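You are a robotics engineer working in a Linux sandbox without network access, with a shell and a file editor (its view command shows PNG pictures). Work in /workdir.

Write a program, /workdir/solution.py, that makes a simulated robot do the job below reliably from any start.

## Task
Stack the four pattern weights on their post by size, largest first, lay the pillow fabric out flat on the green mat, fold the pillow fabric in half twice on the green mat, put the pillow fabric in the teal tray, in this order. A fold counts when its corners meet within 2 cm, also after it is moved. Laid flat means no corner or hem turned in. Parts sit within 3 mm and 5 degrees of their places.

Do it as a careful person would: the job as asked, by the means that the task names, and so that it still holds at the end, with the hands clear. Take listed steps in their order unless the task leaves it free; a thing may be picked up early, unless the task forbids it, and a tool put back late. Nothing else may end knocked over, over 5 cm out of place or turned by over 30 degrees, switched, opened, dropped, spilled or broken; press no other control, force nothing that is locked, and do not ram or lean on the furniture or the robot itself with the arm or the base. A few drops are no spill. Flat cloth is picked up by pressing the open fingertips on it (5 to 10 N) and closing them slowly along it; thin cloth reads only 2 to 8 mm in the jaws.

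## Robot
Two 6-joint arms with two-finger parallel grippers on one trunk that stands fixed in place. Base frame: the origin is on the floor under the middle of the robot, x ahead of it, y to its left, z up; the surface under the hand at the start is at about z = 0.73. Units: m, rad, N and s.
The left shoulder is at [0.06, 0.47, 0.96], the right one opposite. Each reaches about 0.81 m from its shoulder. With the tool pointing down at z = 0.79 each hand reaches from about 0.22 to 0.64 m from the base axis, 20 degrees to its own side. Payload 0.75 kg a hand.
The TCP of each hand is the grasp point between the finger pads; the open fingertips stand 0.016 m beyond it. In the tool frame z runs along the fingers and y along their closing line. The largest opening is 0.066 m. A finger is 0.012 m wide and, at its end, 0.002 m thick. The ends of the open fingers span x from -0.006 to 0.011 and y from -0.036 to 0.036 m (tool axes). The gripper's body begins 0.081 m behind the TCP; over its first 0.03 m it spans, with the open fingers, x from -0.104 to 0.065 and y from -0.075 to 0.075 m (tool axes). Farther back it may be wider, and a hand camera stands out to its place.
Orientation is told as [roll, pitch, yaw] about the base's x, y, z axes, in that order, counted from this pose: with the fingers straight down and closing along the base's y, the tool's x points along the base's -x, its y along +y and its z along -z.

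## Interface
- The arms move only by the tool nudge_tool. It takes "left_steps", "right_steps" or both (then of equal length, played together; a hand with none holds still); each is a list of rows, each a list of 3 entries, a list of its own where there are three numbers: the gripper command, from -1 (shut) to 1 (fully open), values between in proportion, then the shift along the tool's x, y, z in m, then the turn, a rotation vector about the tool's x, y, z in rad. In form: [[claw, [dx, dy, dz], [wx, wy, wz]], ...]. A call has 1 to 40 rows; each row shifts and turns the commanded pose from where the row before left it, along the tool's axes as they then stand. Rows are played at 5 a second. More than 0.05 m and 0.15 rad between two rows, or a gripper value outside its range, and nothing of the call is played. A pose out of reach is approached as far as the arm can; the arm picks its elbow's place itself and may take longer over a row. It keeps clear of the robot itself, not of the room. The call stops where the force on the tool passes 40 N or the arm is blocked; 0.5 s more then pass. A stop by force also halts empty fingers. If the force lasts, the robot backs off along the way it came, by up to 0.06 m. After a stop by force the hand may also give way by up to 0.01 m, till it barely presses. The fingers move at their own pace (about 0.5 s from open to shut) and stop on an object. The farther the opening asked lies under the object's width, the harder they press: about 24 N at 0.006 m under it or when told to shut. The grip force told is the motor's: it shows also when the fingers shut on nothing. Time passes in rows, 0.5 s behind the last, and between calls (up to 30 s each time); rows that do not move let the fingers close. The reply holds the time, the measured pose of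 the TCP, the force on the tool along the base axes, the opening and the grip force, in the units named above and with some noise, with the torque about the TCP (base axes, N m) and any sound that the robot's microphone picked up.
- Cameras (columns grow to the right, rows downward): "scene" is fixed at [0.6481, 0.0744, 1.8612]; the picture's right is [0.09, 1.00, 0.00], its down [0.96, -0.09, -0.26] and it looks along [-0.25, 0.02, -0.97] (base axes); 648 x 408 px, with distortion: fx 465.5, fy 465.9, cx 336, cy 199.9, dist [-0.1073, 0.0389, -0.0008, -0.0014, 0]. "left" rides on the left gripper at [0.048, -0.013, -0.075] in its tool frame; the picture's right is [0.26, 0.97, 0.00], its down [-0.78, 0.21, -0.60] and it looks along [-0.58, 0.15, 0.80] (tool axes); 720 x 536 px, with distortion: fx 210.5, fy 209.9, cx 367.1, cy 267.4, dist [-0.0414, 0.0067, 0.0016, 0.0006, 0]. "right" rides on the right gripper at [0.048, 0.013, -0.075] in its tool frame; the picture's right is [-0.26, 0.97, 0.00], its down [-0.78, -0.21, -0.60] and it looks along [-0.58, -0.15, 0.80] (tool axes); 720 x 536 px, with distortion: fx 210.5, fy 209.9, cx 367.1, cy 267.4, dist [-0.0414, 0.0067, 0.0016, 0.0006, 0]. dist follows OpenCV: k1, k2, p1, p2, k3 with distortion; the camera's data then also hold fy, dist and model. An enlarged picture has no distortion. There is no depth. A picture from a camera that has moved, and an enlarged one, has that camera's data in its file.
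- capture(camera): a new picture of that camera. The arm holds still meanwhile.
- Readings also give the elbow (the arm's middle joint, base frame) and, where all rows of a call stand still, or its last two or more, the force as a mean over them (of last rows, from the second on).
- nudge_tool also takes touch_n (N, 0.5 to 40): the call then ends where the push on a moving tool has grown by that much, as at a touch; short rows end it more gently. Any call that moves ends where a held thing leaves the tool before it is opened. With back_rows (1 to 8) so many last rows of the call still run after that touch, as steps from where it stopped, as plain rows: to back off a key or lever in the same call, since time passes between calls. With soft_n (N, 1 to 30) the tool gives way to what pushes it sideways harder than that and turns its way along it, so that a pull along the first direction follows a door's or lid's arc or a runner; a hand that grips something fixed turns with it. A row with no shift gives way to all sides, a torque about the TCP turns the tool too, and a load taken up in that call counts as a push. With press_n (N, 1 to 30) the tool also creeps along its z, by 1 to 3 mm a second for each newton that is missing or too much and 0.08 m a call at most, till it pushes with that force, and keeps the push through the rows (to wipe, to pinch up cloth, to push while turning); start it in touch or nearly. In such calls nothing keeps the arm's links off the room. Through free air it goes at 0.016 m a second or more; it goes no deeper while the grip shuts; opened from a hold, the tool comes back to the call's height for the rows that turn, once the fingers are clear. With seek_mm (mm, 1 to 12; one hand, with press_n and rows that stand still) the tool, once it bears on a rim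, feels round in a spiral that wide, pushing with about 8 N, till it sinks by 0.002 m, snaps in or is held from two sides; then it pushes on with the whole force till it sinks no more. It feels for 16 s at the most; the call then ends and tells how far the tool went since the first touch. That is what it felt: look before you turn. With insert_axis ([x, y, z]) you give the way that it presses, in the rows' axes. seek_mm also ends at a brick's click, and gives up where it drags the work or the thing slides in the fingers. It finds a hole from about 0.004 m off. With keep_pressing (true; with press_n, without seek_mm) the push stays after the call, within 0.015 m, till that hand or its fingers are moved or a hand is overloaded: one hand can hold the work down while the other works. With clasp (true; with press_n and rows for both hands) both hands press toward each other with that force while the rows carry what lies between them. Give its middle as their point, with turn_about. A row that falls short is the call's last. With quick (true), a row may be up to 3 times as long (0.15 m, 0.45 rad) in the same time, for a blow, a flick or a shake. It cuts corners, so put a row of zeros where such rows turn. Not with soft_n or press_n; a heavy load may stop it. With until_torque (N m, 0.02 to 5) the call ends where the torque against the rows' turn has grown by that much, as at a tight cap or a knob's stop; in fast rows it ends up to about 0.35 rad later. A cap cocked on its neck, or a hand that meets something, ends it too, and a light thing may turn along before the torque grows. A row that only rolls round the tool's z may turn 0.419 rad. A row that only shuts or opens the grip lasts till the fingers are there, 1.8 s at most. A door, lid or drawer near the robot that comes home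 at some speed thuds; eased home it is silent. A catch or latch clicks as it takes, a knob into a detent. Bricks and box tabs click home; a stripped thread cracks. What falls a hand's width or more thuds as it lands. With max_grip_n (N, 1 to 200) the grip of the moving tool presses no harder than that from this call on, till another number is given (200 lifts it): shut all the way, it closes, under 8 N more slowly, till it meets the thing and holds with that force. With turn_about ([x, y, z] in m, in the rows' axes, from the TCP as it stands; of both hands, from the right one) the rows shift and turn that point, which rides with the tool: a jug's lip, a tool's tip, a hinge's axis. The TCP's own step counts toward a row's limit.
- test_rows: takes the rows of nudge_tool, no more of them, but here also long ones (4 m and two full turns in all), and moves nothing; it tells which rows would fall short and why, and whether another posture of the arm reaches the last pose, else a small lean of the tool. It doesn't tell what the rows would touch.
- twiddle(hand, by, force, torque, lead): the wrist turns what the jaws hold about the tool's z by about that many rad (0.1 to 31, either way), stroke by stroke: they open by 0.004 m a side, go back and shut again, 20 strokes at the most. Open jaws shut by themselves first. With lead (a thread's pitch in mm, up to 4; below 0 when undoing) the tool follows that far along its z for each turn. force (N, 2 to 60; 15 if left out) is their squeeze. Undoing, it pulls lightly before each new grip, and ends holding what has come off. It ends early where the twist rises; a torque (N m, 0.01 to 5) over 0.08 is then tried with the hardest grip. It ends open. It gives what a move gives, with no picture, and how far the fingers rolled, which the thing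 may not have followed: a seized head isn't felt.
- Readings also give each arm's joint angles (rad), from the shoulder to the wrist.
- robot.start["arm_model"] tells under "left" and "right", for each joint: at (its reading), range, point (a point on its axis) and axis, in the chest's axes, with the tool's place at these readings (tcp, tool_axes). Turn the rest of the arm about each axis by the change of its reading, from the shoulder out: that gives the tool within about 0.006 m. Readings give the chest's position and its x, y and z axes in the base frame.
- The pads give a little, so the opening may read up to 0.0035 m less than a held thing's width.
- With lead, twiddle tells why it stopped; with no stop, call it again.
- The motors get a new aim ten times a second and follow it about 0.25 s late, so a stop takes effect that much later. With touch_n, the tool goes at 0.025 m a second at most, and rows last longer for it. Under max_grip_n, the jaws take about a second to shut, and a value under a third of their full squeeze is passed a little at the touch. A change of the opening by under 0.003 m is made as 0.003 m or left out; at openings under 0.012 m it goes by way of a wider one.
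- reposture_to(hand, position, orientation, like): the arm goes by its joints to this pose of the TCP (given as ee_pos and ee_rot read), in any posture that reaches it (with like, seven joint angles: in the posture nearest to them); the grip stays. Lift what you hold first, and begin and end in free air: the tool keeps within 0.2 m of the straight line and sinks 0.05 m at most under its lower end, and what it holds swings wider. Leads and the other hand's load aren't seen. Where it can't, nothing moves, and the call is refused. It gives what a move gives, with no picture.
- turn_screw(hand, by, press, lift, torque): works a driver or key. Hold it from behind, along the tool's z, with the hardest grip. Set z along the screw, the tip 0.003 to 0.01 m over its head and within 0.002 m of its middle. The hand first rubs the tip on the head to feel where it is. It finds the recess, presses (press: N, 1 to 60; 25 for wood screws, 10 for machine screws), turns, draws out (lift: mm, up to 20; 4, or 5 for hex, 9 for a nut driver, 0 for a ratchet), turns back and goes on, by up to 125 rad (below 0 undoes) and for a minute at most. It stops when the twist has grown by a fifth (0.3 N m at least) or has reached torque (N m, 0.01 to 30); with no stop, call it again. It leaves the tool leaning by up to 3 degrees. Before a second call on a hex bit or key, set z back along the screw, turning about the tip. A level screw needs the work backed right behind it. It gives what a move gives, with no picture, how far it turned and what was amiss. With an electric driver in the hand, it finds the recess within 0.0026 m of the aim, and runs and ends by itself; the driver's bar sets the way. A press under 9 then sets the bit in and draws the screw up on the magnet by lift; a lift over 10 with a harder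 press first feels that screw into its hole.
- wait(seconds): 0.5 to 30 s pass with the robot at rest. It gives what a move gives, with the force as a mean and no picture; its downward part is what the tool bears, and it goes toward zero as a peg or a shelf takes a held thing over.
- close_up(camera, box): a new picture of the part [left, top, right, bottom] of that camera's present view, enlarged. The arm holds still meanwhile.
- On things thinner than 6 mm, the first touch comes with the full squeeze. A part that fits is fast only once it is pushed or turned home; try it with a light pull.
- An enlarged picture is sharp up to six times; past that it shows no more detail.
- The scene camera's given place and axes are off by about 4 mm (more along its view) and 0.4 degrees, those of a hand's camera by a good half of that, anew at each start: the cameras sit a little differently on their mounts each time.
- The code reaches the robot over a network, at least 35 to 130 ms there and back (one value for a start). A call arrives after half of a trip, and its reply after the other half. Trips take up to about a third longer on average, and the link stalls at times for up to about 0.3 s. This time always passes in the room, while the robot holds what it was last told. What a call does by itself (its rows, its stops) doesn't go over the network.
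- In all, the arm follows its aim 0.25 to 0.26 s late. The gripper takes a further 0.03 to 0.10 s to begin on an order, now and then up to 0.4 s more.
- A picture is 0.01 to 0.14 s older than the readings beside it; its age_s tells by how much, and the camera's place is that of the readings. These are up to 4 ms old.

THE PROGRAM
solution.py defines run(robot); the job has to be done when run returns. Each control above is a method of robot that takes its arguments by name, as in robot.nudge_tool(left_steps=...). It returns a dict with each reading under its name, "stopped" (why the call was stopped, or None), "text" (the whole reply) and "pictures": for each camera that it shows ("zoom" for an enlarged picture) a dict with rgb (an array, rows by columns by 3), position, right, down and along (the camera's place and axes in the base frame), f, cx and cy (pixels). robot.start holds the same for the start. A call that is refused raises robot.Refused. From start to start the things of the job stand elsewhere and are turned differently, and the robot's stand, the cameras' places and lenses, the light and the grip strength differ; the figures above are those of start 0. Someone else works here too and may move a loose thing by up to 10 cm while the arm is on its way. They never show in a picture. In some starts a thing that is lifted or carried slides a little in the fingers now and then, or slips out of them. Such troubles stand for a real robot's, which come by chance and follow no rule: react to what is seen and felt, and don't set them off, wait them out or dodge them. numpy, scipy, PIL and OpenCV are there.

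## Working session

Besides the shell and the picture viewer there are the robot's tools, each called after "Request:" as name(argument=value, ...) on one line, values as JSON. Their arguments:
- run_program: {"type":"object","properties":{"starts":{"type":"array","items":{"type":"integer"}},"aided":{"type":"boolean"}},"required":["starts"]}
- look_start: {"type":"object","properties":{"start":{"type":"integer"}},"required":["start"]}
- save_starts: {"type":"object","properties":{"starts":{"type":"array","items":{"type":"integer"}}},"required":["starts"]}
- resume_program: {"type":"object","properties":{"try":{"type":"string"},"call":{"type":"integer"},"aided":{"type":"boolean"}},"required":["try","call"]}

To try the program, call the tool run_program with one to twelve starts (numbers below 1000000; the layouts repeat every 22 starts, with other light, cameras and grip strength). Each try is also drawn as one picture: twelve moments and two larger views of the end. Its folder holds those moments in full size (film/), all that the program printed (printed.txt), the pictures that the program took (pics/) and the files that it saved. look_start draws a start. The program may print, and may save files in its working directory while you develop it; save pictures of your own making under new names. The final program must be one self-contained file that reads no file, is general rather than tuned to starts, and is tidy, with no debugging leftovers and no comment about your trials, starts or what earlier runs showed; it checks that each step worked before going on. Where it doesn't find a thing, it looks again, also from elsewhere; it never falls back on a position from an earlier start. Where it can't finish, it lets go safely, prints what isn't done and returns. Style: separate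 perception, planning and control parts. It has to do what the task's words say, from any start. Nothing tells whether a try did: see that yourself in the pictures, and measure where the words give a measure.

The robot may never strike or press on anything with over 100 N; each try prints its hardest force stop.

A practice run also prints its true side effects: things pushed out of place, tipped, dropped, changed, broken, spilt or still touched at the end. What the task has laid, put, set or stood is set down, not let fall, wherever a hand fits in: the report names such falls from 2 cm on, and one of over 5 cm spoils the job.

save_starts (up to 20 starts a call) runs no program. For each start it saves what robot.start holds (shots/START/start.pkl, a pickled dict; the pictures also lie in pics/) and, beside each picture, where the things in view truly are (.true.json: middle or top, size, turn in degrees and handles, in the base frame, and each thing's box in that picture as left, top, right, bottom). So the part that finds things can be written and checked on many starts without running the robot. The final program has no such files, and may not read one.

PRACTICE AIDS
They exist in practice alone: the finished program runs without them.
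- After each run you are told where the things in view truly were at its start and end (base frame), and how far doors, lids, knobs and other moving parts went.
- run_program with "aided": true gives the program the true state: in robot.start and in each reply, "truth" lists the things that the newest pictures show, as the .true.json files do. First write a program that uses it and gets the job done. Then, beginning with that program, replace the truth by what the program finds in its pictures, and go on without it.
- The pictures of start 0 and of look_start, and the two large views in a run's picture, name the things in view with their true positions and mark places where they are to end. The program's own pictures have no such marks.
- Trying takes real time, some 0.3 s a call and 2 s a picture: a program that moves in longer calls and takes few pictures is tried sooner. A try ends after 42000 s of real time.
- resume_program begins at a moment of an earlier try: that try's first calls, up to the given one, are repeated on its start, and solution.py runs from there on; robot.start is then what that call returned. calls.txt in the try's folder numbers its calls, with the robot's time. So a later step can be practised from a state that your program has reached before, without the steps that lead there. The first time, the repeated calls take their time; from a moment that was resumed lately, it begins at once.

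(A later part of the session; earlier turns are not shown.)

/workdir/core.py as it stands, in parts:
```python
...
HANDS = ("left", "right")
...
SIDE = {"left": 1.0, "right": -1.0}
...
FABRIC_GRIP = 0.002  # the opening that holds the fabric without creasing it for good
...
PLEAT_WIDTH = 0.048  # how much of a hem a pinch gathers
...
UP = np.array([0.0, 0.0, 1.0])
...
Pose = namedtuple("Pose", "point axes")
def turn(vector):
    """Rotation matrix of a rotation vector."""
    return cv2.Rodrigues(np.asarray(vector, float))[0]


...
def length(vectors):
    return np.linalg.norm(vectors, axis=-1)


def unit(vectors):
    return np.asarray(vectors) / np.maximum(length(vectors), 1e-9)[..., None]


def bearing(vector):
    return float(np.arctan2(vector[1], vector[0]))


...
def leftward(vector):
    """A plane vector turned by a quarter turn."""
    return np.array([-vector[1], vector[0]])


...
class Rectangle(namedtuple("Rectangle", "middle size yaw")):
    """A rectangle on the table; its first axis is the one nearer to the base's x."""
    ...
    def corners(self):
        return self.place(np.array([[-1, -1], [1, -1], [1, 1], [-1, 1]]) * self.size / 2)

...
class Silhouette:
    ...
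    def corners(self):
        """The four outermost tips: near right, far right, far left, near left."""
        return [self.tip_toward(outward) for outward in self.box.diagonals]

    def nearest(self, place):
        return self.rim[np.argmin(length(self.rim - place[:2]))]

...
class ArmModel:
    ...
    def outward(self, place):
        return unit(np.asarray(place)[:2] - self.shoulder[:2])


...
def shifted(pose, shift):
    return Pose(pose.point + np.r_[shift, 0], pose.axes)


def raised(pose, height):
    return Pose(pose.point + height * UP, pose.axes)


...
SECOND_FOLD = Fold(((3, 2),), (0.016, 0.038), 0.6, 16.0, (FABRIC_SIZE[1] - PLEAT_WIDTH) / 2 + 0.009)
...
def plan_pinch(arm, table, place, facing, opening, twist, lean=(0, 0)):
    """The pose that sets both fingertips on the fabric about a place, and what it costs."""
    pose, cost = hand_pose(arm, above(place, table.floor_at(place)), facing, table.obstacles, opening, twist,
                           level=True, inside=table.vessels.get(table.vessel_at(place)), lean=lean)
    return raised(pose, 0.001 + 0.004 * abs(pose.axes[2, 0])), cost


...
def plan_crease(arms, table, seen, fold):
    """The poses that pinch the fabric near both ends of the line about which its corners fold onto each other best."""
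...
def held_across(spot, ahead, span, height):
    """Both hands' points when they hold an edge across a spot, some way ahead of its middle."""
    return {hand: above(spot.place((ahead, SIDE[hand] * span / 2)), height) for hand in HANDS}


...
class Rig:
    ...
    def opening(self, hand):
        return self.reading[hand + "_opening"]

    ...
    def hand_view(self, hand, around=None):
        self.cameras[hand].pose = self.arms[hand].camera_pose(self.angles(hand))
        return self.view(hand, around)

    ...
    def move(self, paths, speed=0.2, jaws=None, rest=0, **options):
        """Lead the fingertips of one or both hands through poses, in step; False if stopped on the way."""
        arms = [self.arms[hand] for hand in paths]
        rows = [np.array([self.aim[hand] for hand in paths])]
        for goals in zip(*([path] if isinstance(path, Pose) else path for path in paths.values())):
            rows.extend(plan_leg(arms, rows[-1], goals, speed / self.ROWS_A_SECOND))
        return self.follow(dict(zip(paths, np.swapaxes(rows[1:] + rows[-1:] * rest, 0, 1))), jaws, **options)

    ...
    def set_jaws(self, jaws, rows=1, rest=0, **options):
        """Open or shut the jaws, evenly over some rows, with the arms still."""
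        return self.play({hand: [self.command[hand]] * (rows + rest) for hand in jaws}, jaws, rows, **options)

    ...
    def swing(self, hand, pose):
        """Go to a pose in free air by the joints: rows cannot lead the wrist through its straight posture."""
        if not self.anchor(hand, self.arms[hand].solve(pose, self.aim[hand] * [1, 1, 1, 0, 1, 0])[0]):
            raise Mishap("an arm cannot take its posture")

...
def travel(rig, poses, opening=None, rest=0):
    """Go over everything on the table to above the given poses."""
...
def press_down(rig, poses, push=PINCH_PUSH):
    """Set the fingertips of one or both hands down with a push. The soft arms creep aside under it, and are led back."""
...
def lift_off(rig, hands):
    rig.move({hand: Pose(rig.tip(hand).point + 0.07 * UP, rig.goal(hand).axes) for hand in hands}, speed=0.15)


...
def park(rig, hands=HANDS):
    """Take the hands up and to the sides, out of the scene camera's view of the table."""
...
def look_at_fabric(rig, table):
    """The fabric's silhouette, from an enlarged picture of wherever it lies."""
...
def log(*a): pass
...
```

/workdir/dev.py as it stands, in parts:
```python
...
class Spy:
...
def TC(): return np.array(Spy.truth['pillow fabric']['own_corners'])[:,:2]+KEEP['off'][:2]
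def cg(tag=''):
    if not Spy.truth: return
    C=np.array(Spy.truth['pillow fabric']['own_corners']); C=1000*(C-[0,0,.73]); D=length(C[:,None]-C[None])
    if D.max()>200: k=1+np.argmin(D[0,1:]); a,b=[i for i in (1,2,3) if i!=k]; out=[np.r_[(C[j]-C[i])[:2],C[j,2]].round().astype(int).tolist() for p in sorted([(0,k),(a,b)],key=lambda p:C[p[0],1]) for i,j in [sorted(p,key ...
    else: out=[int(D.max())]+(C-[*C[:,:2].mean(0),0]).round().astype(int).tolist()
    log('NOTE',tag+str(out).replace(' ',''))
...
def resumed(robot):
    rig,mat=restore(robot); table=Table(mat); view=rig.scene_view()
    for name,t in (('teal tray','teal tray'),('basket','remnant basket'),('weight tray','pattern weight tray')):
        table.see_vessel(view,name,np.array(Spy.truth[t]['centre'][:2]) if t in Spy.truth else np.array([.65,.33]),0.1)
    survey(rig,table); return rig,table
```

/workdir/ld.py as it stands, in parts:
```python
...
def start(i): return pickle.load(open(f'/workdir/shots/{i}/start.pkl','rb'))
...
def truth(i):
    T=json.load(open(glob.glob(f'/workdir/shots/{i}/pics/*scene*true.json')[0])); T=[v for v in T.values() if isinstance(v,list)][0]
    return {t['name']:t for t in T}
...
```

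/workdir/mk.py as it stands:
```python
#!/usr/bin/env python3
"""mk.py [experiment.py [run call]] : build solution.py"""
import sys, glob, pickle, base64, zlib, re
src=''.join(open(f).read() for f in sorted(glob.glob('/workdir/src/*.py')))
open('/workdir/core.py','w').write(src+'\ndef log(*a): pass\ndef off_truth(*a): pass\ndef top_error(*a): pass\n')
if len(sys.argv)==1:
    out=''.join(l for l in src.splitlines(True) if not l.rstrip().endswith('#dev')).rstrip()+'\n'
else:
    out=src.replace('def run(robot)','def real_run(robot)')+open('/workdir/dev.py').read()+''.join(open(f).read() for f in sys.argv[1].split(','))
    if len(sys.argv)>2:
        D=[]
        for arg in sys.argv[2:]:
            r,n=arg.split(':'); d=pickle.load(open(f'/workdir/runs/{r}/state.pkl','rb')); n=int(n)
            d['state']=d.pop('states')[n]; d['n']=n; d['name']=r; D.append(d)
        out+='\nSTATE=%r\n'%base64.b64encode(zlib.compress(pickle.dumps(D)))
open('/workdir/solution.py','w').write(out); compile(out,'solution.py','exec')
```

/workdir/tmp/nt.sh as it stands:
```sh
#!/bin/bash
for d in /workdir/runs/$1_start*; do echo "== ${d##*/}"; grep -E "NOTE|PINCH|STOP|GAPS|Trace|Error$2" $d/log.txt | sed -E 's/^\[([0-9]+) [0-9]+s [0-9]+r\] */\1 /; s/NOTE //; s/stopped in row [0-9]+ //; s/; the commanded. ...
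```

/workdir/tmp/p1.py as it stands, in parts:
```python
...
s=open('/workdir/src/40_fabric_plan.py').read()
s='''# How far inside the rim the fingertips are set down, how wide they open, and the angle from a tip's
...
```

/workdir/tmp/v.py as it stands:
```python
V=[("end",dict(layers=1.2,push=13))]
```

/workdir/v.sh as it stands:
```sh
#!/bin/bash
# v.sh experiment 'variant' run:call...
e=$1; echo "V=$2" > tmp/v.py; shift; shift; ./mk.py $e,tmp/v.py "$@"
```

View /workdir/tmp/a.png

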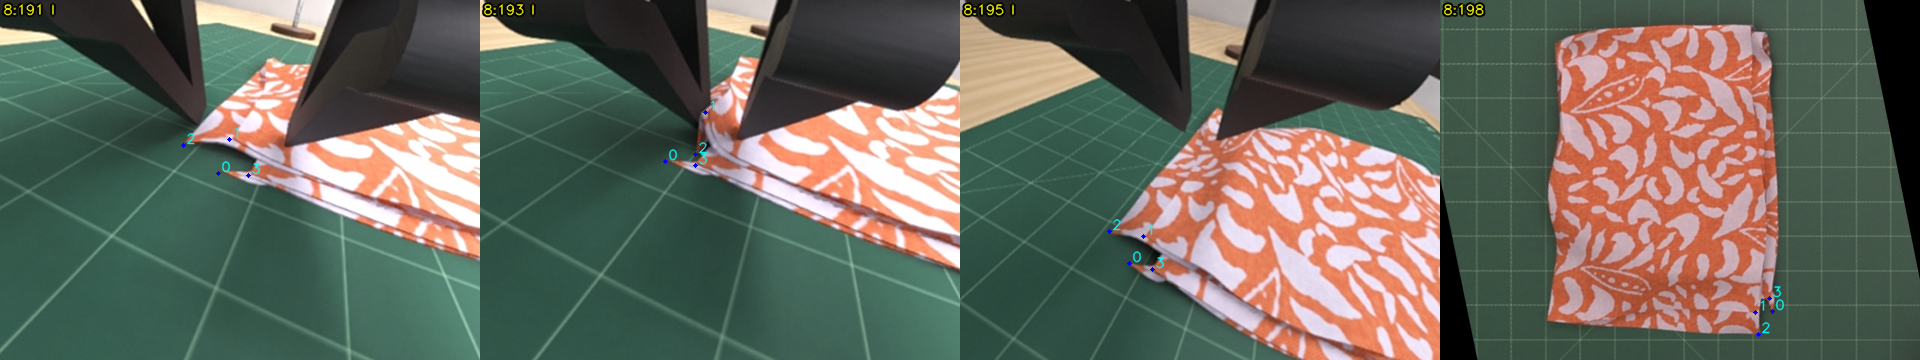

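```bash
cd /workdir; tmp/nt.sh '03[2-9]' | cut -c1-700; tmp/nt.sh '04[01]' | cut -c1-700; cat tmp/src_042/80_fold.py | head -70
```

```text
== 032_start8
149 F1[[-8,2,3],[12,-13,2]]|149 (0.035, 0, 0.035)|155 STOP (right hand): LT|157 Pr0.0018|158 sc[[-7,23,46],[12,-13,2]]|162 right beyond 0.037 inset 0.040 swing -0.14|163 up[[46,89,209],[10,-15,2]]|163 Traceback (most recent call last):|
== 033_start8
149 F1[[-8,2,3],[12,-13,2]]|149 (0.05, 0.8, 0.05)|155 STOP (right hand): LT|157 Pr0.0025|158 sc[[15,32,65],[12,-12,2]]|162 right beyond 0.039 inset 0.054 swing -0.05|163 up[[-35,128,219],[7,-20,2]]|163 Traceback (most recent call last):|
== 034_start8
149 [[-8,2,3],[12,-13,2]]|155 STOP (left hand): the force on the tool passed its limit at 52 N (the readings are from after the stop)|157 l 18 0.003 0.25 1 F 15.6 3.5 z 1.3 0.8 o 2.1 [40. 40.]|161 open[[-7,2,3],[14,-1,7]]|168 STOP (right hand): the force on the tool passed its limit at 40 N (the readings are from after the stop)|170 r 18 0.003 0.25 1 F 16.1 6.0 z 1.6 1.3 o 2.1 [48. 41.]|174 open[[-1,2,3],[14,-3,6]]|179 [[-1,1,3],[14,-3,6]]|186 l 18 0.003 0.065 1 F 18.0 11.8 z 1.2 1.5 o 2.3 [56. 56.]|189 open[[-2,2,4],[14,-4,9]]|196 STOP (right hand): LT|198 r 18 0.003 0.065 1 F 16.4 9.1 z 1.7 1.8 o 1.8 [44.  2.]|202 open[[0,8,5],[14,-3,9]]|207 [[0,8,3],[14,-3,9]]|214 l 18 0.002 0.045 0 F 17.
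== 035_start8
149 F1[[-8,2,3],[12,-13,2]]|149 (0.035, 0, 0.035)|156 Pr0.0023|159 sc[[-17,9,84],[12,-13,2]]|162 right beyond 0.014 inset 0.037 swing -0.14|163 up[[-16,7,222],[10,-14,2]]|165 mv[[4,5],[3,4]]|165 down[38,[11,-13,1],[8,-18,17],[-10,-9,33]]|167 open[42,[10,-13,1],[8,-16,32],[-11,4,34]]|171 mv[[10,14],[10,13]]|171 F2[64,[-10,13,1],[4,41,19],[1,61,21]]|176 STOP (left hand): LT|178 Pl0.0025|182 sc[78,[9,-9,2],[-5,-12,74],[13,-22,75]]|182 MISSED|185 open[35,[7,-10,1],[17,21,10],[-18,13,12]]|190 END[41,[-8,9,1],[-25,32,8],[12,33,9]]|197 Pl0.0032|200 sc[71,[11,-10,2],[-22,-4,64],[21,-17,67]]|200 MISSED|203 open[43,[11,-11,1],[20,10,12],[-23,13,13]]|207 END[59,[-11,11,1],[13,33,21],[-26,48,24]]|212 ST
== 036_start8
149 F1[[-8,2,3],[12,-13,2]]|149 (0.05, 0.8, 0.05)|154 Pr0.0021|157 sc[[3,24,89],[12,-13,2]]|160 right beyond 0.016 inset 0.050 swing -0.05|161 up[[7,22,228],[12,-13,2]]|163 tilt[[4,25,174],[12,-13,2]]|165 mv[[-1,3],[0,1]]|165 down[43,[-11,11,1],[0,1,12],[7,-4,38]]|167 open[51,[11,-12,2],[19,-7,23],[20,17,44]]|171 mv[[4,9],[5,8]]|171 F2[75,[11,-12,2],[41,56,14],[26,14,28]]|179 Pl0.0032|182 sc[60,[10,-11,2],[32,-26,45],[36,4,49]]|182 MISSED|185 open[74,[-54,-47,1],[-45,-59,2],[-18,-63,10]]|189 END[79,[-56,-54,1],[-46,-65,2],[-19,-64,18]]|196 Pl0.0039|199 sc[75,[11,-11,2],[38,-22,24],[57,-2,51]]|199 MISSED|202 open[95,[-62,-70,1],[-52,-80,2],[-21,-81,7]]|206 END[94,[-60,-70,1],[-50,-80,2],[-23,
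== 037_start8
149 F1[[-8,2,3],[12,-13,2]]|149 1|159 SW[[-1,7,2],[3,-17,2]]|166 Pr0.003|167 Pl0.0035|168 sc[[0,3,59],[-2,-18,2]]|169 up[166,[-5,-17,2],[-99,-87,84],[-99,-84,106]]|171 far c2:2 [39. 45.] [  60. -143.]|176 mv[[0,-2],[-2,-2]]|176 down[50,[-3,-17,3],[-31,-30,7],[-31,-27,30]]|179 open[26,[-3,-16,2],[4,-2,13],[-6,-22,15]]|183 mv[[6,2],[4,1]]|183 F2[25,[-3,-16,2],[8,1,11],[-8,-19,14]]|195 SW2[25,[-11,12,1],[-8,18,11],[-3,-7,14]]|
== 038_start8
149 F1[[-8,2,3],[12,-13,2]]|149 0|162 SW[[4,7,3],[-11,-14,2]]|167 Pr0.0028|168 Pl0.0032|169 sc[[-12,-12,2],[12,19,52]]|170 up[168,[-13,-12,2],[-139,-26,93],[-125,-8,99]]|172 far c2:8 [59.  8.] [   1. -153.]|177 mv[[8,-3],[4,-2]]|177 down[57,[-9,-13,2],[-54,-16,13],[-41,1,22]]|180 open[55,[-8,-13,2],[-47,-25,17],[-32,-6,20]]|184 mv[[4,0],[-1,1]]|184 F2[34,[19,-3,1],[11,-16,2],[-10,-13,17]]|196 SW2[38,[5,17,1],[15,6,2],[6,-14,23]]|
== 039_start8
112 18|118 STOP (right hand): LT|119 Pl0.0025|120 Pr0.0023|125 hang[[-22,-18,21],[9,26,16]]|128 touch[[4,18,1],[13,24,1]]|130 down[[-1,-18,2],[2,20,1]]|137 F1[[-1,-18,2],[2,20,1]]|150 SW[[20,-2,1],[-16,4,2]]|158 Pl0.0039|159 Pr0.0023|162 hang[49,[-23,34,14],[2,14,25],[-16,37,30]]|165 touch[53,[24,-28,1],[-17,-41,1],[18,-1,1]]|167 down[44,[32,-17,1],[-7,-33,1],[19,3,1]]|174 F2[44,[32,-17,1],[-7,-33,1],[19,3,1]]|
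== 040_start8
112 18|112 GAPS [424, 308, 435, 298, 544, 508]|112 skew [17. 28.]|112 S (1, 3) 18|126 GAPS [432, 310, 437, 308, 544, 522]|126 skew [12. 16.]|126 S (1, 3) 11|140 GAPS [433, 309, 437, 310, 541, 527]|140 skew [ 7. 11.]|140 S (1, 3) 7|154 GAPS [434, 308, 439, 309, 541, 528]|154 skew [ 7. 10.]|154 S (1, 3) 7|168 GAPS [434, 308, 436, 309, 539, 528]|168 skew [7. 8.]|174 Pl0.0023|175 Pr0.0025|178 hang[[-14,-12,16],[0,15,15]]|181 touch[[-1,-13,2],[16,15,1]]|183 down[[0,-13,3],[5,13,1]]|190 F1[[3,-15,2],[5,13,1]]|203 SW[[-15,0,2],[12,-3,1]]|210 STOP (right hand): LT|212 Pl0.0037|213 Pr0.0023|218 hang[75,[-72,19,15],[-11,11,23],[-62,30,29]]|221 touch[60,[46,-19,1],[55,-25,1],[19,13,1]]|223 down[56,[51,
== 041_start8
154 (18, 0.004)|162 STOP (right hand): LT|163 Pl0.0023|164 Pr0.0021|169 hang[136,[-61,-29,30],[-35,-33,40],[73,-44,49]]|172 touch[85,[-75,40,4],[-66,38,15],[-57,18,18]]|174 down[87,[59,-45,1],[-14,3,1],[12,-18,2]]|181 F2[87,[60,-45,1],[-13,3,1],[12,-18,2]]|
def sight_lower_hem(rig, expected):
    """The corners of the near hem that lies under the hands, as their cameras show them; None unless it lies open."""
    (left, left_open), (right, right_open) = (tip_near(rig.hand_view(hand), expected[hand], 0.06) for hand in HANDS)
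    log('NOTE low', which_corner(right), which_corner(left), 'xo'[int(right_open)] + 'xo'[int(left_open)], round(1000 * length(left.place - right.place))); KEEP.get('mark') and moved(); mark()  #dev
    if left_open and right_open and length(left.place - right.place) > FABRIC_SIZE[1] - 0.02:
        return hem_corners(right.place, left.place, -1)
    return None


def fold_lengthwise(rig, table, seen):
    """Hang the fabric by its near hem, lay the far hem down where the near one was, and lower the held hem on it."""
    spot = plan_spot(table)
    grips = take_hem(rig, table, spot, seen, -1)
    for _ in range(3):
        trail_out(rig, table, spot, grips, -1, [(way, HEM_SPAN, height) for way, height in (
            (-0.16, 0.345), (-0.16, 0.315), (-0.045, 0.235), (0.06, 0.16), (0.09, 0.12), (0.02, 0.09), (-0.03, 0.055))])
        lower = sight_lower_hem(rig, hem_corners(*spot.place([(-0.07, way * FABRIC_SIZE[1] / 2) for way in (-1, 1)]), -1))
        if lower:
            right, left = lower["right"].place, lower["left"].place
            hem = Rectangle((right + left) / 2, None, bearing(leftward(right - left)))
            hold_out(rig, table, hem, grips, -1, [(0.018, HEM_SPAN + 0.01, 0.03)])
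            return unpinch(rig, table, grips, sight_lower_hem(rig, lower) or lower)
    raise Mishap("the lower hem does not lie open")


def fold_across(rig, table, seen):
    """Lay the near end of the strip, which points away from the robot, on its far end; False if it was not taken."""
    reach, inset = FABRIC_SIZE[1] / 2 - SCOOP_BITE, 0.025
    near = seen.hem(-1)
    across = unit(near["left"].place - near["right"].place)
    ahead = -leftward(across)
    grips = scoop(rig, table, {hand: seen.nearest(corner.place - SIDE[hand] * inset * across)
                               for hand, corner in near.items()}, ahead, 2)
    if grips is None:
        return False
    middle = (grips["left"].point + grips["right"].point)[:2] / 2
    span = length(grips["left"].point - grips["right"].point)
    def lead(frame, stations):
        swing = turn((frame.yaw - bearing(ahead)) * UP)
        rig.move({hand: [Pose(held_across(frame, way, span, height)[hand], swing @ grips[hand].axes) for way, height in stations] for hand in HANDS}, 0.12, rest=1)
    crease = Rectangle(np.array([table.mat.corners[:, 0].min() + 0.03, middle[1]]), None, bearing(ahead))
    crease.middle[0] = max(crease.middle[0], 0.32)
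    lead(crease, [(0.0, reach + 0.03), (0.55 * reach, 0.85 * reach), (0.83 * reach, 0.5 * reach)]); cg('up')
    expected = hem_corners(*crease.place([(reach + SCOOP_BITE, way * FABRIC_SIZE[0] / 4) for way in (-1, 1)]), 1)
    (left, _), (right, _) = (tip_near(rig.hand_view(hand), expected[hand], 0.06) for hand in HANDS)
    mark(); log('NOTE far', which_corner(left), ((left.place - expected['left'].place) * 1000).round(), ((right.place - left.place) * 1000).round()); look_at_fabric(rig, table)  #dev
    end = Rectangle(left.place, None, bearing(leftward(right.place - left.place)))
    end = end._replace(middle=end.place((-SCOOP_BITE, (middle - near["left"].place) @ across)))
    lead(end, [(-0.005, 0.05), (0.0, 0.009)])
    where(rig); [rig.hand_view(h) for h in HANDS]; moved(); cg('down')  #dev
    unscoop(rig, HANDS, end.axes[:, 0], FULL_OPENING)
    return True


def put_in_tray(rig, table, seen, inset=0.06):
    """Carry the packet by its open far edge, so that no layer hangs loose, and lay it in the tray; False if it was not taken."""
    ahead, across = seen.box.axes.T
    grips = scoop(rig, table, {"left": seen.nearest(seen.hem(1)["left"].place - inset * across)}, -ahead, 4)
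    if grips is None:
        return False
    grip, tray = grips["left"], table.vessels["teal tray"].outline
    way = tray.axes[:, 1]
    end = tray.place((-(grip.point[:2] - seen.middle) @ across, 0.066))
    drop = FABRIC_SIZE[1] / 2 - SCOOP_BITE
    carry(rig, table, {"left": facing_of(grip)}, [{"left": above(seen.middle, drop + 0.09)}], 0.15)
    rig.hand_view('left'); cg('hang')  #dev
    facings = {"left": heading(bearing(facing_of(grip)) + bearing(way) - seen.box.yaw)}
    carry(rig, table, facings, [{"left": above(end - (drop - 0.01) * way, drop + 0.09)}], 0.15, rest=3)
    carry(rig, table, facings, [{"left": above(end - short * way, height)} for short, height in (
        (drop - 0.01, drop + 0.015), (0.75 * drop, 0.82 * drop), (0.02, 0.042), (0.0, 0.014))], 0.1)
```

```bash
cd /workdir; ls runs/048_start8/film | head -20; python3 - <<'E'
import cv2,glob,numpy as np
f=sorted(glob.glob('runs/048_start8/film/*'))
ims=[cv2.imread(p) for p in (f[3],f[-1],f[-2],'shots/10/pics/000_scene.png','shots/8/pics/000_scene.png','shots/0/pics/000_left.png')]
ims=[cv2.resize(i,(640,440)) for i in ims]
cv2.imwrite('tmp/a.png',np.vstack([np.hstack(ims[:3]),np.hstack(ims[3:])]))
E
sed -n 88,129p src/30_arm.py; python3 -c "
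import pickle;s=pickle.load(open('shots/0/start.pkl','rb'));print([(j['range']) for j in s['arm_model']['left']['joints']])"
```

```text
00_204s.png
01_204s.png
02_204s.png
03_206s.png
04_207s.png
05_207s.png
06_222s.png
07_222s.png
08_236s.png
09_243s.png
10_243s.png
11_243s.png
                break
            angles = moved
        return angles, float(length(miss))

    def overreach(self, point, axes):
        """By how much the wrist would have to go beyond its reach."""
        lowest = self.limits[1, 1] - 0.025
        stretched = [(lowest, bend) for bend in np.linspace(1.7, 0.7, 6)] + [(lowest - k / 6, 0.7) for k in range(1, 8)]
        tips = [self.tip_pose(np.array([bearing(self.outward(point)), lift, bend, 0, 0.5, 0])) for lift, bend in stretched]
        farthest = np.array([tip.point - self.hand_length * tip.axes[:, 2] for tip in tips]) - self.shoulder
        wrist = point - self.hand_length * axes[..., 2] - self.shoulder
        return length(wrist[..., :2]) - np.interp(wrist[..., 2], farthest[:, 2], length(farthest[:, :2]))

    def within(self, place, radius):
        """A place, drawn in toward the shoulder if it lies farther out than a radius."""
        return self.shoulder[:2] + self.outward(place) * min(radius, length(place[:2] - self.shoulder[:2]))

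    def outward(self, place):
        return unit(np.asarray(place)[:2] - self.shoulder[:2])


def plan_leg(arms, angles, goals, stride):
    """Rows of joint angles that lead arms straight to their goals, in step.

    The rows lie closer together where the big joints would turn too fast to keep up with each other."""
    legs = [(arm.tip_pose(start), goal) for arm, start, goal in zip(arms, angles, goals)]
    count = max(max(length(end.point - begin.point) / stride, length(turn_vector(begin.axes.T @ end.axes)) / 0.125, 1)
                for begin, end in legs)
    rows = [angles]
    for share in np.linspace(0, 1, int(count + 1.95))[1:]:
        rows.append([arm.solve(blend(*leg, share), seed)[0] for arm, leg, seed in zip(arms, legs, rows[-1])])
    clock = np.r_[0, np.cumsum(np.maximum(np.abs(np.diff(rows, axis=0))[..., :3].max((1, 2)) / 0.14, 1))]
    return interp1d(clock, rows, axis=0)(np.linspace(0, clock[-1], int(clock[-1] + 1.8))[1:])


def hand_axes(facing, lean=0.0, toward=None):
    """Tool axes for a hand that points down, its camera looking along `facing` and its jaws across
    that; the fingers then lean by an angle toward `toward` (by default, the way that it faces)."""
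    toward = facing if toward is None else toward
    return turn(-lean * np.r_[leftward(unit(toward)), 0]) @ turn(bearing(facing) * UP) @ TOOL_DOWN

Traceback (most recent call last):
  File "<string>", line 2, in <module>
    import pickle;s=pickle.load(open('shots/0/start.pkl','rb'));print([(j['range']) for j in s['arm_model']['left']['joints']])
                                                                                             ~~~~~~~~~~~~~~~~~~~~~~^^^^^^^^^^
KeyError: 'joints'
```

View /workdir/tmp/a.png

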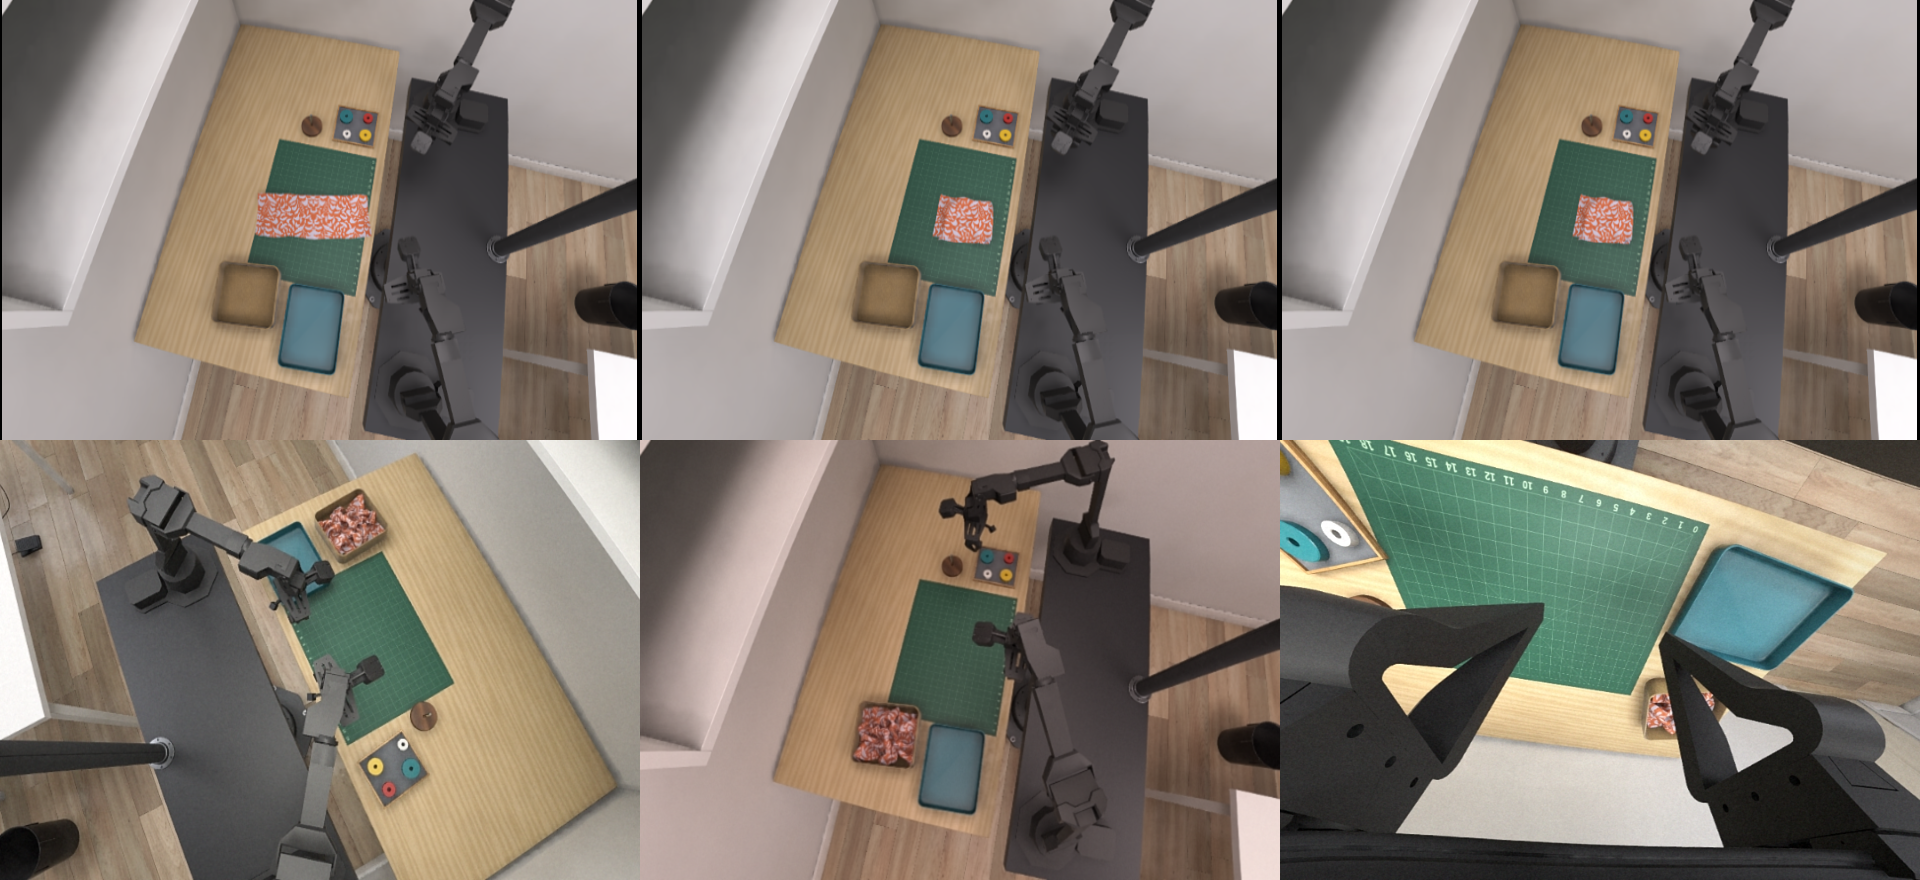

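```bash
cd /workdir; cat > e31.py <<'E'
def polar(tag):
    f=Spy.truth['pillow fabric']; C=1000*np.array(f['own_corners']); m=C[:,:2].mean(0); r=unit(m-1000*np.array(f['centre'][:2]))
    P=(C[:,:2]-m)@np.array([r,leftward(r)]).T; s=lambda v:str(v.round().astype(int).tolist()).replace(' ','')
    log('NOTE',tag,int(length(C[:,None]-C[None]).max()),'r'+s(P[:,0]),'t'+s(P[:,1]),'z'+s(C[:,2]-730))
def main(robot):
    rig,table=resumed(robot); log('NOTE',V); seen=look_at_fabric(rig,table); polar('')
    hand=V['hand']; m=TC().mean(0); out=max(seen.box.diagonals,key=lambda d:d@(m-seen.middle)); arm=rig.arms[hand]
    facing=out*np.copysign(1,out@arm.outward(m))
    pose,cost=plan_pinch(arm,table,m-V['d']*out,facing,0.066,0.0); log('NOTE cost',round(cost,2))
    travel(rig,{hand:pose},0.066); press_down(rig,{hand:pose},12.); rig.hand_view(hand); polar('on')
    for w in V['w']:
        rig.set_jaws({hand:w},rows=6); rig.hand_view(hand); polar(f'w{w}')
        rig.set_jaws({hand:0.066},rows=5); rig.hand_view(hand); polar('open')
    lift_off(rig,[hand]); park(rig); look_at_fabric(rig,table); polar('END')
E
./v.sh e31.py 'dict(hand="right",d=0.021,w=(0.035,0.018,0.003))' 048_start8:181
```

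```text
(no output)
```

Request:
resume_program(try="048_start8", call=181, aided=true)

```text
start 8: the program ran to its end; ended at 278 s after 29 calls; force stops 0; side effects: none; picture: runs/052_start8/film.png
truly, at the start (base frame, m): weight post middle [0.56, -0.364, 0.772], turned -36.0 degrees; large pattern weight middle [0.422, -0.431, 0.744], turned -90.0 degrees; medium pattern weight middle [0.329, -0.364, 0.744], turned -90.0 degrees; small pattern weight middle [0.329, -0.442, 0.744], turned -90.0 degrees; tiny pattern weight middle [0.407, -0.353, 0.744], turned -172.0 degrees; pillow fabric middle [0.647, 0.311, 0.753], its own corners [[0.718, 0.412, 0.745], [0.546, 0.39, 0.739], [0.56, 0.217, 0.739], [0.761, 0.244, 0.747]], 28% lying open; green mat top [0.475, -0.025, 0.73], turned 90.0 degrees; fabric tray top [0.398, 0.363, 0.734], turned -87.0 degrees; pattern weight tray middle [0.375, -0.401, 0.736], turned -90.0 degrees
truly, at the end (base frame, m): weight post middle [0.56, -0.364, 0.772], turned -36.0 degrees; large pattern weight middle [0.422, -0.431, 0.744], turned -90.0 degrees; medium pattern weight middle [0.329, -0.364, 0.744], turned -90.0 degrees; small pattern weight middle [0.329, -0.442, 0.744], turned -90.0 degrees; tiny pattern weight middle [0.407, -0.353, 0.744], turned -172.0 degrees; pillow fabric middle [0.426, 0.003, 0.737], its own corners [[0.508, 0.099, 0.738], [0.515, 0.084, 0.738], [0.533, 0.086, 0.731], [0.507, 0.087, 0.738]], 27% lying open; green mat top [0.475, -0.025, 0.73], turned 90.0 degrees; fabric tray top [0.398, 0.363, 0.734], turned -87.0 degrees; teal tray middle [0.398, 0.363, 0.75], turned -87.0 degrees; pattern weight tray middle [0.375, -0.401, 0.736], turned -90.0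 degrees
```

```bash
cd /workdir; tmp/nt.sh 052;grep -E "right \[" runs/052_start8/log.txt | cut -c1-160; R=0.16 python3 tmp/hv.py 052 4 8:186-230
```

```text
== 052_start8
183 {'hand': 'right', 'd': 0.021, 'w': (0.035, 0.018, 0.003)}|185  29 r[2,-6,11,-7] t[5,-4,-12,10] z[2,5,3,9]|185 cost 0.44|192 on 29 r[2,-5,11,-8] t[6,-4,-12,10] z[1,3,3,5]|194 w0.035 19 r[4,-7,10,-7] t[1,-5,-2,5] z[9,19,11,15]|196 open 31 r[2,-5,11,-8] t[6,-6,-12,12] z[8,4,1,8]|198 w0.018 25 r[3,-8,10,-5] t[9,0,-9,0] z[9,23,7,11]|199 STOP None|200 open 22 r[3,-7,9,-6] t[6,0,-7,1] z[7,18,4,10]|202 w0.003 19 r[3,-6,8,-5] t[4,-4,1,-1] z[13,15,3,3]|204 open 31 r[1,-4,11,-7] t[14,-3,-15,5] z[8,7,1,7]|210 END 29 r[1,-4,10,-8] t[13,-3,-14,5] z[8,8,1,8]|
[188 251s 10r]    right [0.5171 0.068  0.7361] err [ 0.4 -1.6 -0.9] [ 0.1  0.3 -0.4] F [-5.1, -6.8, 6.0] o 0.066 q [0.86 1.14 0.85 0.01 0.52 0.  ]
[189 252s 12r]    right [0.5171 0.0688 0.7361] err [1.1 0.7 1.1] [ 0.5 -0.1 -0.3] F [4.8, 4.7, 5.7] o 0.066 q [ 0.86  1.14  0.86  0.01  0.5  -0.  ]
[190 253s 14r]    right [0.5171 0.0686 0.7362] err [1.8 2.8 5.3] [ 0.8 -0.3 -0.4] F [3.5, 3.7, 6.0] o 0.066 q [ 0.86  1.14  0.87  0.01  0.49 -0.  ]
[191 254s 16r]    right [0.5172 0.0687 0.7362] err [ 2.5  5.  10.3] [ 1.3 -0.7 -0.3] F [3.3, 4.9, 9.4] o 0.066 q [ 0.86  1.13  0.88  0.01  0.46 -0.  ]
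```

View /workdir/tmp/a.png

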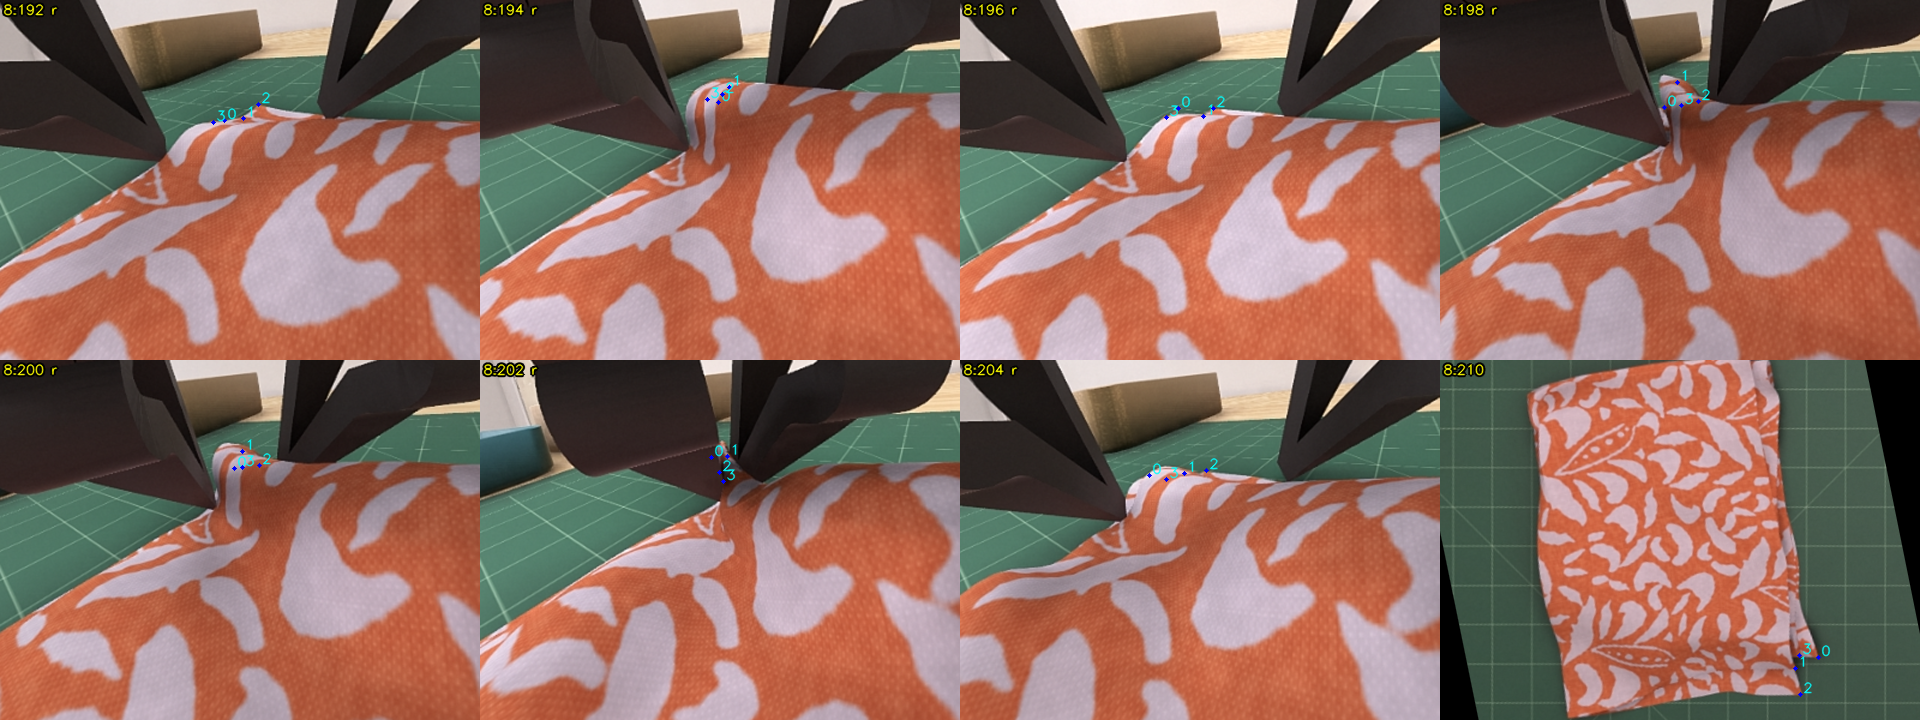

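```bash
cd /workdir; sed -n 1,4p e31.py >> dev.py; cat > e32.py <<'E'
def main(robot):
    rig,table=resumed(robot); log('NOTE',V); seen=look_at_fabric(rig,table); way=V['way']
    fold=SECOND_FOLD._replace(insets=(0.0,0.0),lean=0.85); ends=plan_crease(rig.arms,table,seen,fold); along=unit((ends['left'].point-ends['right'].point)[:2]); ahead=-leftward(along)
    grips={}; opening={}; bite=V['bite']
    for h in HANDS:
        inward=-SIDE[h]*along; edge=ends[h].point[:2]+V.get('bias',0)*ahead
        if bite[h[0]]:
            b=bite[h[0]]; opening[h]=b+0.006
            pose,cost=plan_pinch(rig.arms[h],table,edge+(b-opening[h]/2)*inward,ahead,opening[h],0.0,V.get('lean',0)*SIDE[h]*ahead)
            grips[h]=Pose(pose.point,turn(-0.001/opening[h]*np.r_[leftward(inward),0])@pose.axes)
        else:
            opening[h]=PLEAT_WIDTH; grips[h]=plan_pinch(rig.arms[h],table,edge+V.get('inset',0.036)*inward,inward,PLEAT_WIDTH,0.0,0.85*inward)[0]
    rig.set_jaws(opening); travel(rig,grips); press_down(rig,grips,15.)
    d=-(opening['left']/2-0.003)*along; grips['left']=shifted(grips['left'],d)
    rig.move({'left':shifted(rig.goal('left'),d)},0.014,{'left':V.get('grip',0.002)})
    rig.set_jaws({'right':FABRIC_GRIP},rows=6)
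    rig.move({hand: raised(grip, 0.04) for hand, grip in grips.items()}, speed=0.1)
    for h in HANDS: log('PINCHED', h, rig.opening(h)); rig.hand_view(h)
    goal=Rectangle(np.array([0.44+0.13*way,0.01]),None,0.); drop=0.2
    crease = grips["left"].point - grips["right"].point; swing = turn((goal.yaw - bearing(-leftward(crease[:2]))) * UP)
    P={h:[] for h in HANDS}
    for short,height,up in ((drop+0.05,drop+0.03,1),(drop-0.05,drop-0.025,1),(0.03,0.03,0.2),(0.0,0.008,0)):
        st=held_across(goal,-way*short,length(crease)-0.002,height)
        for h in HANDS: P[h].append(Pose(st[h]+(h=='left')*V.get('up',0.012)*np.array([way*(1-up),0,up]),swing@grips[h].axes))
    rig.move({h:[raised(grips[h],drop+0.04),P[h][0]] for h in HANDS},speed=0.12,rest=3); rig.hand_view('right'); cg('hang')
    rig.move({h:P[h][1:] for h in HANDS},speed=0.12,rest=1); rig.hand_view('left'); polar('down')
    rig.set_jaws({'left':0.05,'right':0.03},rows=3); lift_off(rig,HANDS); park(rig); look_at_fabric(rig,table); cg(); polar('END')
E
./v.sh e32.py 'dict(way=-1,bite=dict(l=0.040,r=0))' 043_start8:153
```

```text
(no output)
```

Request:
resume_program(try="043_start8", call=153, aided=true)

```text
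start 8: the program ran to its end; ended at 246 s after 25 calls; force stops 0; side effects: none; picture: runs/053_start8/film.png
truly, at the start (base frame, m): weight post middle [0.56, -0.364, 0.772], turned -36.0 degrees; large pattern weight middle [0.422, -0.431, 0.744], turned -90.0 degrees; medium pattern weight middle [0.329, -0.364, 0.744], turned -90.0 degrees; small pattern weight middle [0.329, -0.442, 0.744], turned -90.0 degrees; tiny pattern weight middle [0.407, -0.353, 0.744], turned -172.0 degrees; pillow fabric middle [0.647, 0.311, 0.753], its own corners [[0.718, 0.412, 0.745], [0.546, 0.39, 0.739], [0.56, 0.217, 0.739], [0.761, 0.244, 0.747]], 28% lying open; green mat top [0.475, -0.025, 0.73], turned 90.0 degrees; fabric tray top [0.398, 0.363, 0.734], turned -87.0 degrees; pattern weight tray middle [0.375, -0.401, 0.736], turned -90.0 degrees
truly, at the end (base frame, m): weight post middle [0.56, -0.364, 0.772], turned -36.0 degrees; large pattern weight middle [0.422, -0.431, 0.744], turned -90.0 degrees; medium pattern weight middle [0.329, -0.364, 0.744], turned -90.0 degrees; small pattern weight middle [0.329, -0.442, 0.744], turned -90.0 degrees; tiny pattern weight middle [0.407, -0.353, 0.744], turned -172.0 degrees; pillow fabric middle [0.372, 0.018, 0.739], its own corners [[0.381, 0.143, 0.731], [0.469, 0.082, 0.731], [0.46, 0.125, 0.731], [0.416, 0.107, 0.731]], 28% lying open; green mat top [0.475, -0.025, 0.73], turned 90.0 degrees; fabric tray top [0.398, 0.363, 0.734], turned -87.0 degrees; teal tray middle [0.398, 0.363, 0.75], turned -87.0 degrees; pattern weight tray middle [0.375, -0.401, 0.736], turned -90.0 degrees
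```

```bash
cd /workdir; tmp/nt.sh 053; R=0.16 python3 tmp/hv.py 053 5 8:158-230
```

```text
== 053_start8
155 {'way': -1, 'bite': {'l': 0.04, 'r': 0}}|167 Pl0.0032|168 Pr0.0023|171 hang[80,[-38,-10,51],[32,10,84],[36,10,67],[-30,-10,52]]|173 down 104 r[-1,-9,24,-14] t[56,-48,-17,9] z[1,1,1,1]|178 [107,[-50,29,1],[38,-32,1],[28,11,1],[-16,-7,1]]|178 END 107 r[-2,-8,24,-14] t[58,-49,-19,9] z[1,1,1,1]|
```

View /workdir/tmp/a.png

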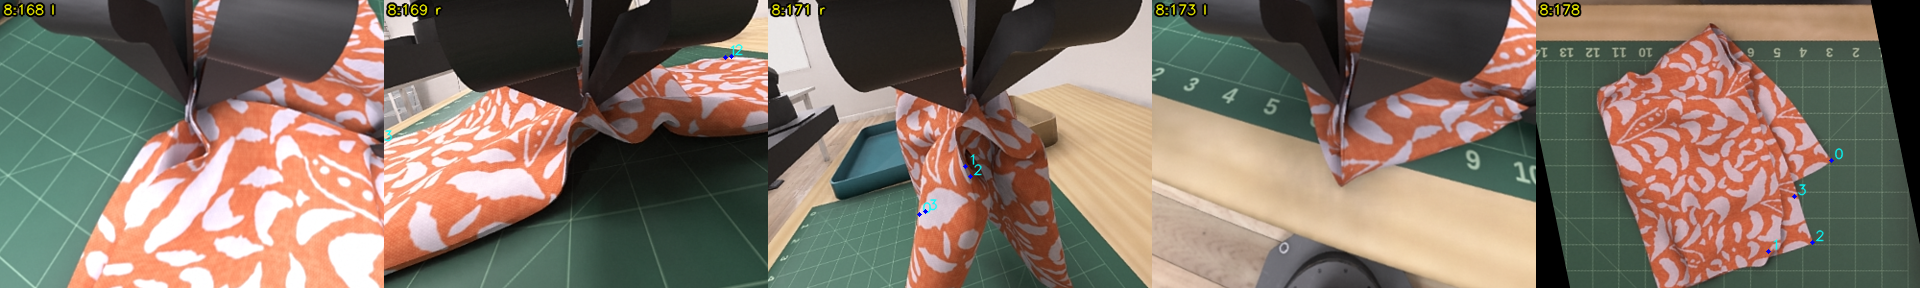

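```bash
cd /workdir; cat > e33.py <<'E'
def main(robot):
    rig,table=resumed(robot); seen=look_at_fabric(rig,table); c=seen.corners(); ahead=unit(c[1].place-c[0].place); inward=leftward(ahead); arm=rig.arms['right']
    def peek():
        p=plan_pinch(arm,table,c[0].place+0.12*ahead-0.06*inward,inward,0.044,0.0,0.8*inward)[0]; rig.move({'right':raised(p,0.03)},rest=2); rig.hand_view('right')
    for k,s in enumerate((0.06,0.075,0.09,0.148,0.163,0.178)):
        pose=plan_pinch(arm,table,seen.nearest(c[0].place+s*ahead)+0.003*inward,inward,0.044,0.0)[0]
        if not k: travel(rig,{'right':pose},0.044); peek()
        rig.move({'right':raised(pose,0.03)}); press_down(rig,{'right':pose},20.); rig.hand_view('right') if k in (0,4) else 0; rig.move({'right':raised(pose,0.03)})
    peek(); park(rig); look_at_fabric(rig,table); cg()
E
./v.sh e33.py '0' 043_start8:153
```

```text
(no output)
```

Request:
resume_program(try="043_start8", call=153, aided=true)

```text
start 8: the program ran to its end; ended at 249 s after 49 calls; force stops 0; side effects: none; picture: runs/054_start8/film.png
truly, at the start (base frame, m): weight post middle [0.56, -0.364, 0.772], turned -36.0 degrees; large pattern weight middle [0.422, -0.431, 0.744], turned -90.0 degrees; medium pattern weight middle [0.329, -0.364, 0.744], turned -90.0 degrees; small pattern weight middle [0.329, -0.442, 0.744], turned -90.0 degrees; tiny pattern weight middle [0.407, -0.353, 0.744], turned -172.0 degrees; pillow fabric middle [0.647, 0.311, 0.753], its own corners [[0.718, 0.412, 0.745], [0.546, 0.39, 0.739], [0.56, 0.217, 0.739], [0.761, 0.244, 0.747]], 28% lying open; green mat top [0.475, -0.025, 0.73], turned 90.0 degrees; fabric tray top [0.398, 0.363, 0.734], turned -87.0 degrees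; pattern weight tray middle [0.375, -0.401, 0.736], turned -90.0 degrees
truly, at the end (base frame, m): weight post middle [0.56, -0.364, 0.772], turned -36.0 degrees; large pattern weight middle [0.422, -0.431, 0.744], turned -90.0 degrees; medium pattern weight middle [0.329, -0.364, 0.744], turned -90.0 degrees; small pattern weight middle [0.329, -0.442, 0.744], turned -90.0 degrees; tiny pattern weight middle [0.407, -0.353, 0.744], turned -172.0 degrees; pillow fabric middle [0.472, -0.011, 0.732], its own corners [[0.235, 0.017, 0.732], [0.665, 0.097, 0.731], [0.676, 0.096, 0.731], [0.248, 0.021, 0.731]], 52% lying open; green mat top [0.475, -0.025, 0.73], turned 90.0 degrees; fabric tray top [0.398, 0.363, 0.734], turned -87.0 degrees; teal tray middle [0.398, 0.363, 0.75], turned -87.0 degrees; pattern weight tray middle [0.375, -0.401, 0.736], turned -90.0 degrees
```

```bash
cd /workdir; tmp/nt.sh 054; R=0.2 python3 tmp/hv.py 054 3 8:154-230
```

```text
== 054_start8
202 [[-13,-4,2],[11,-1,1]]|
```

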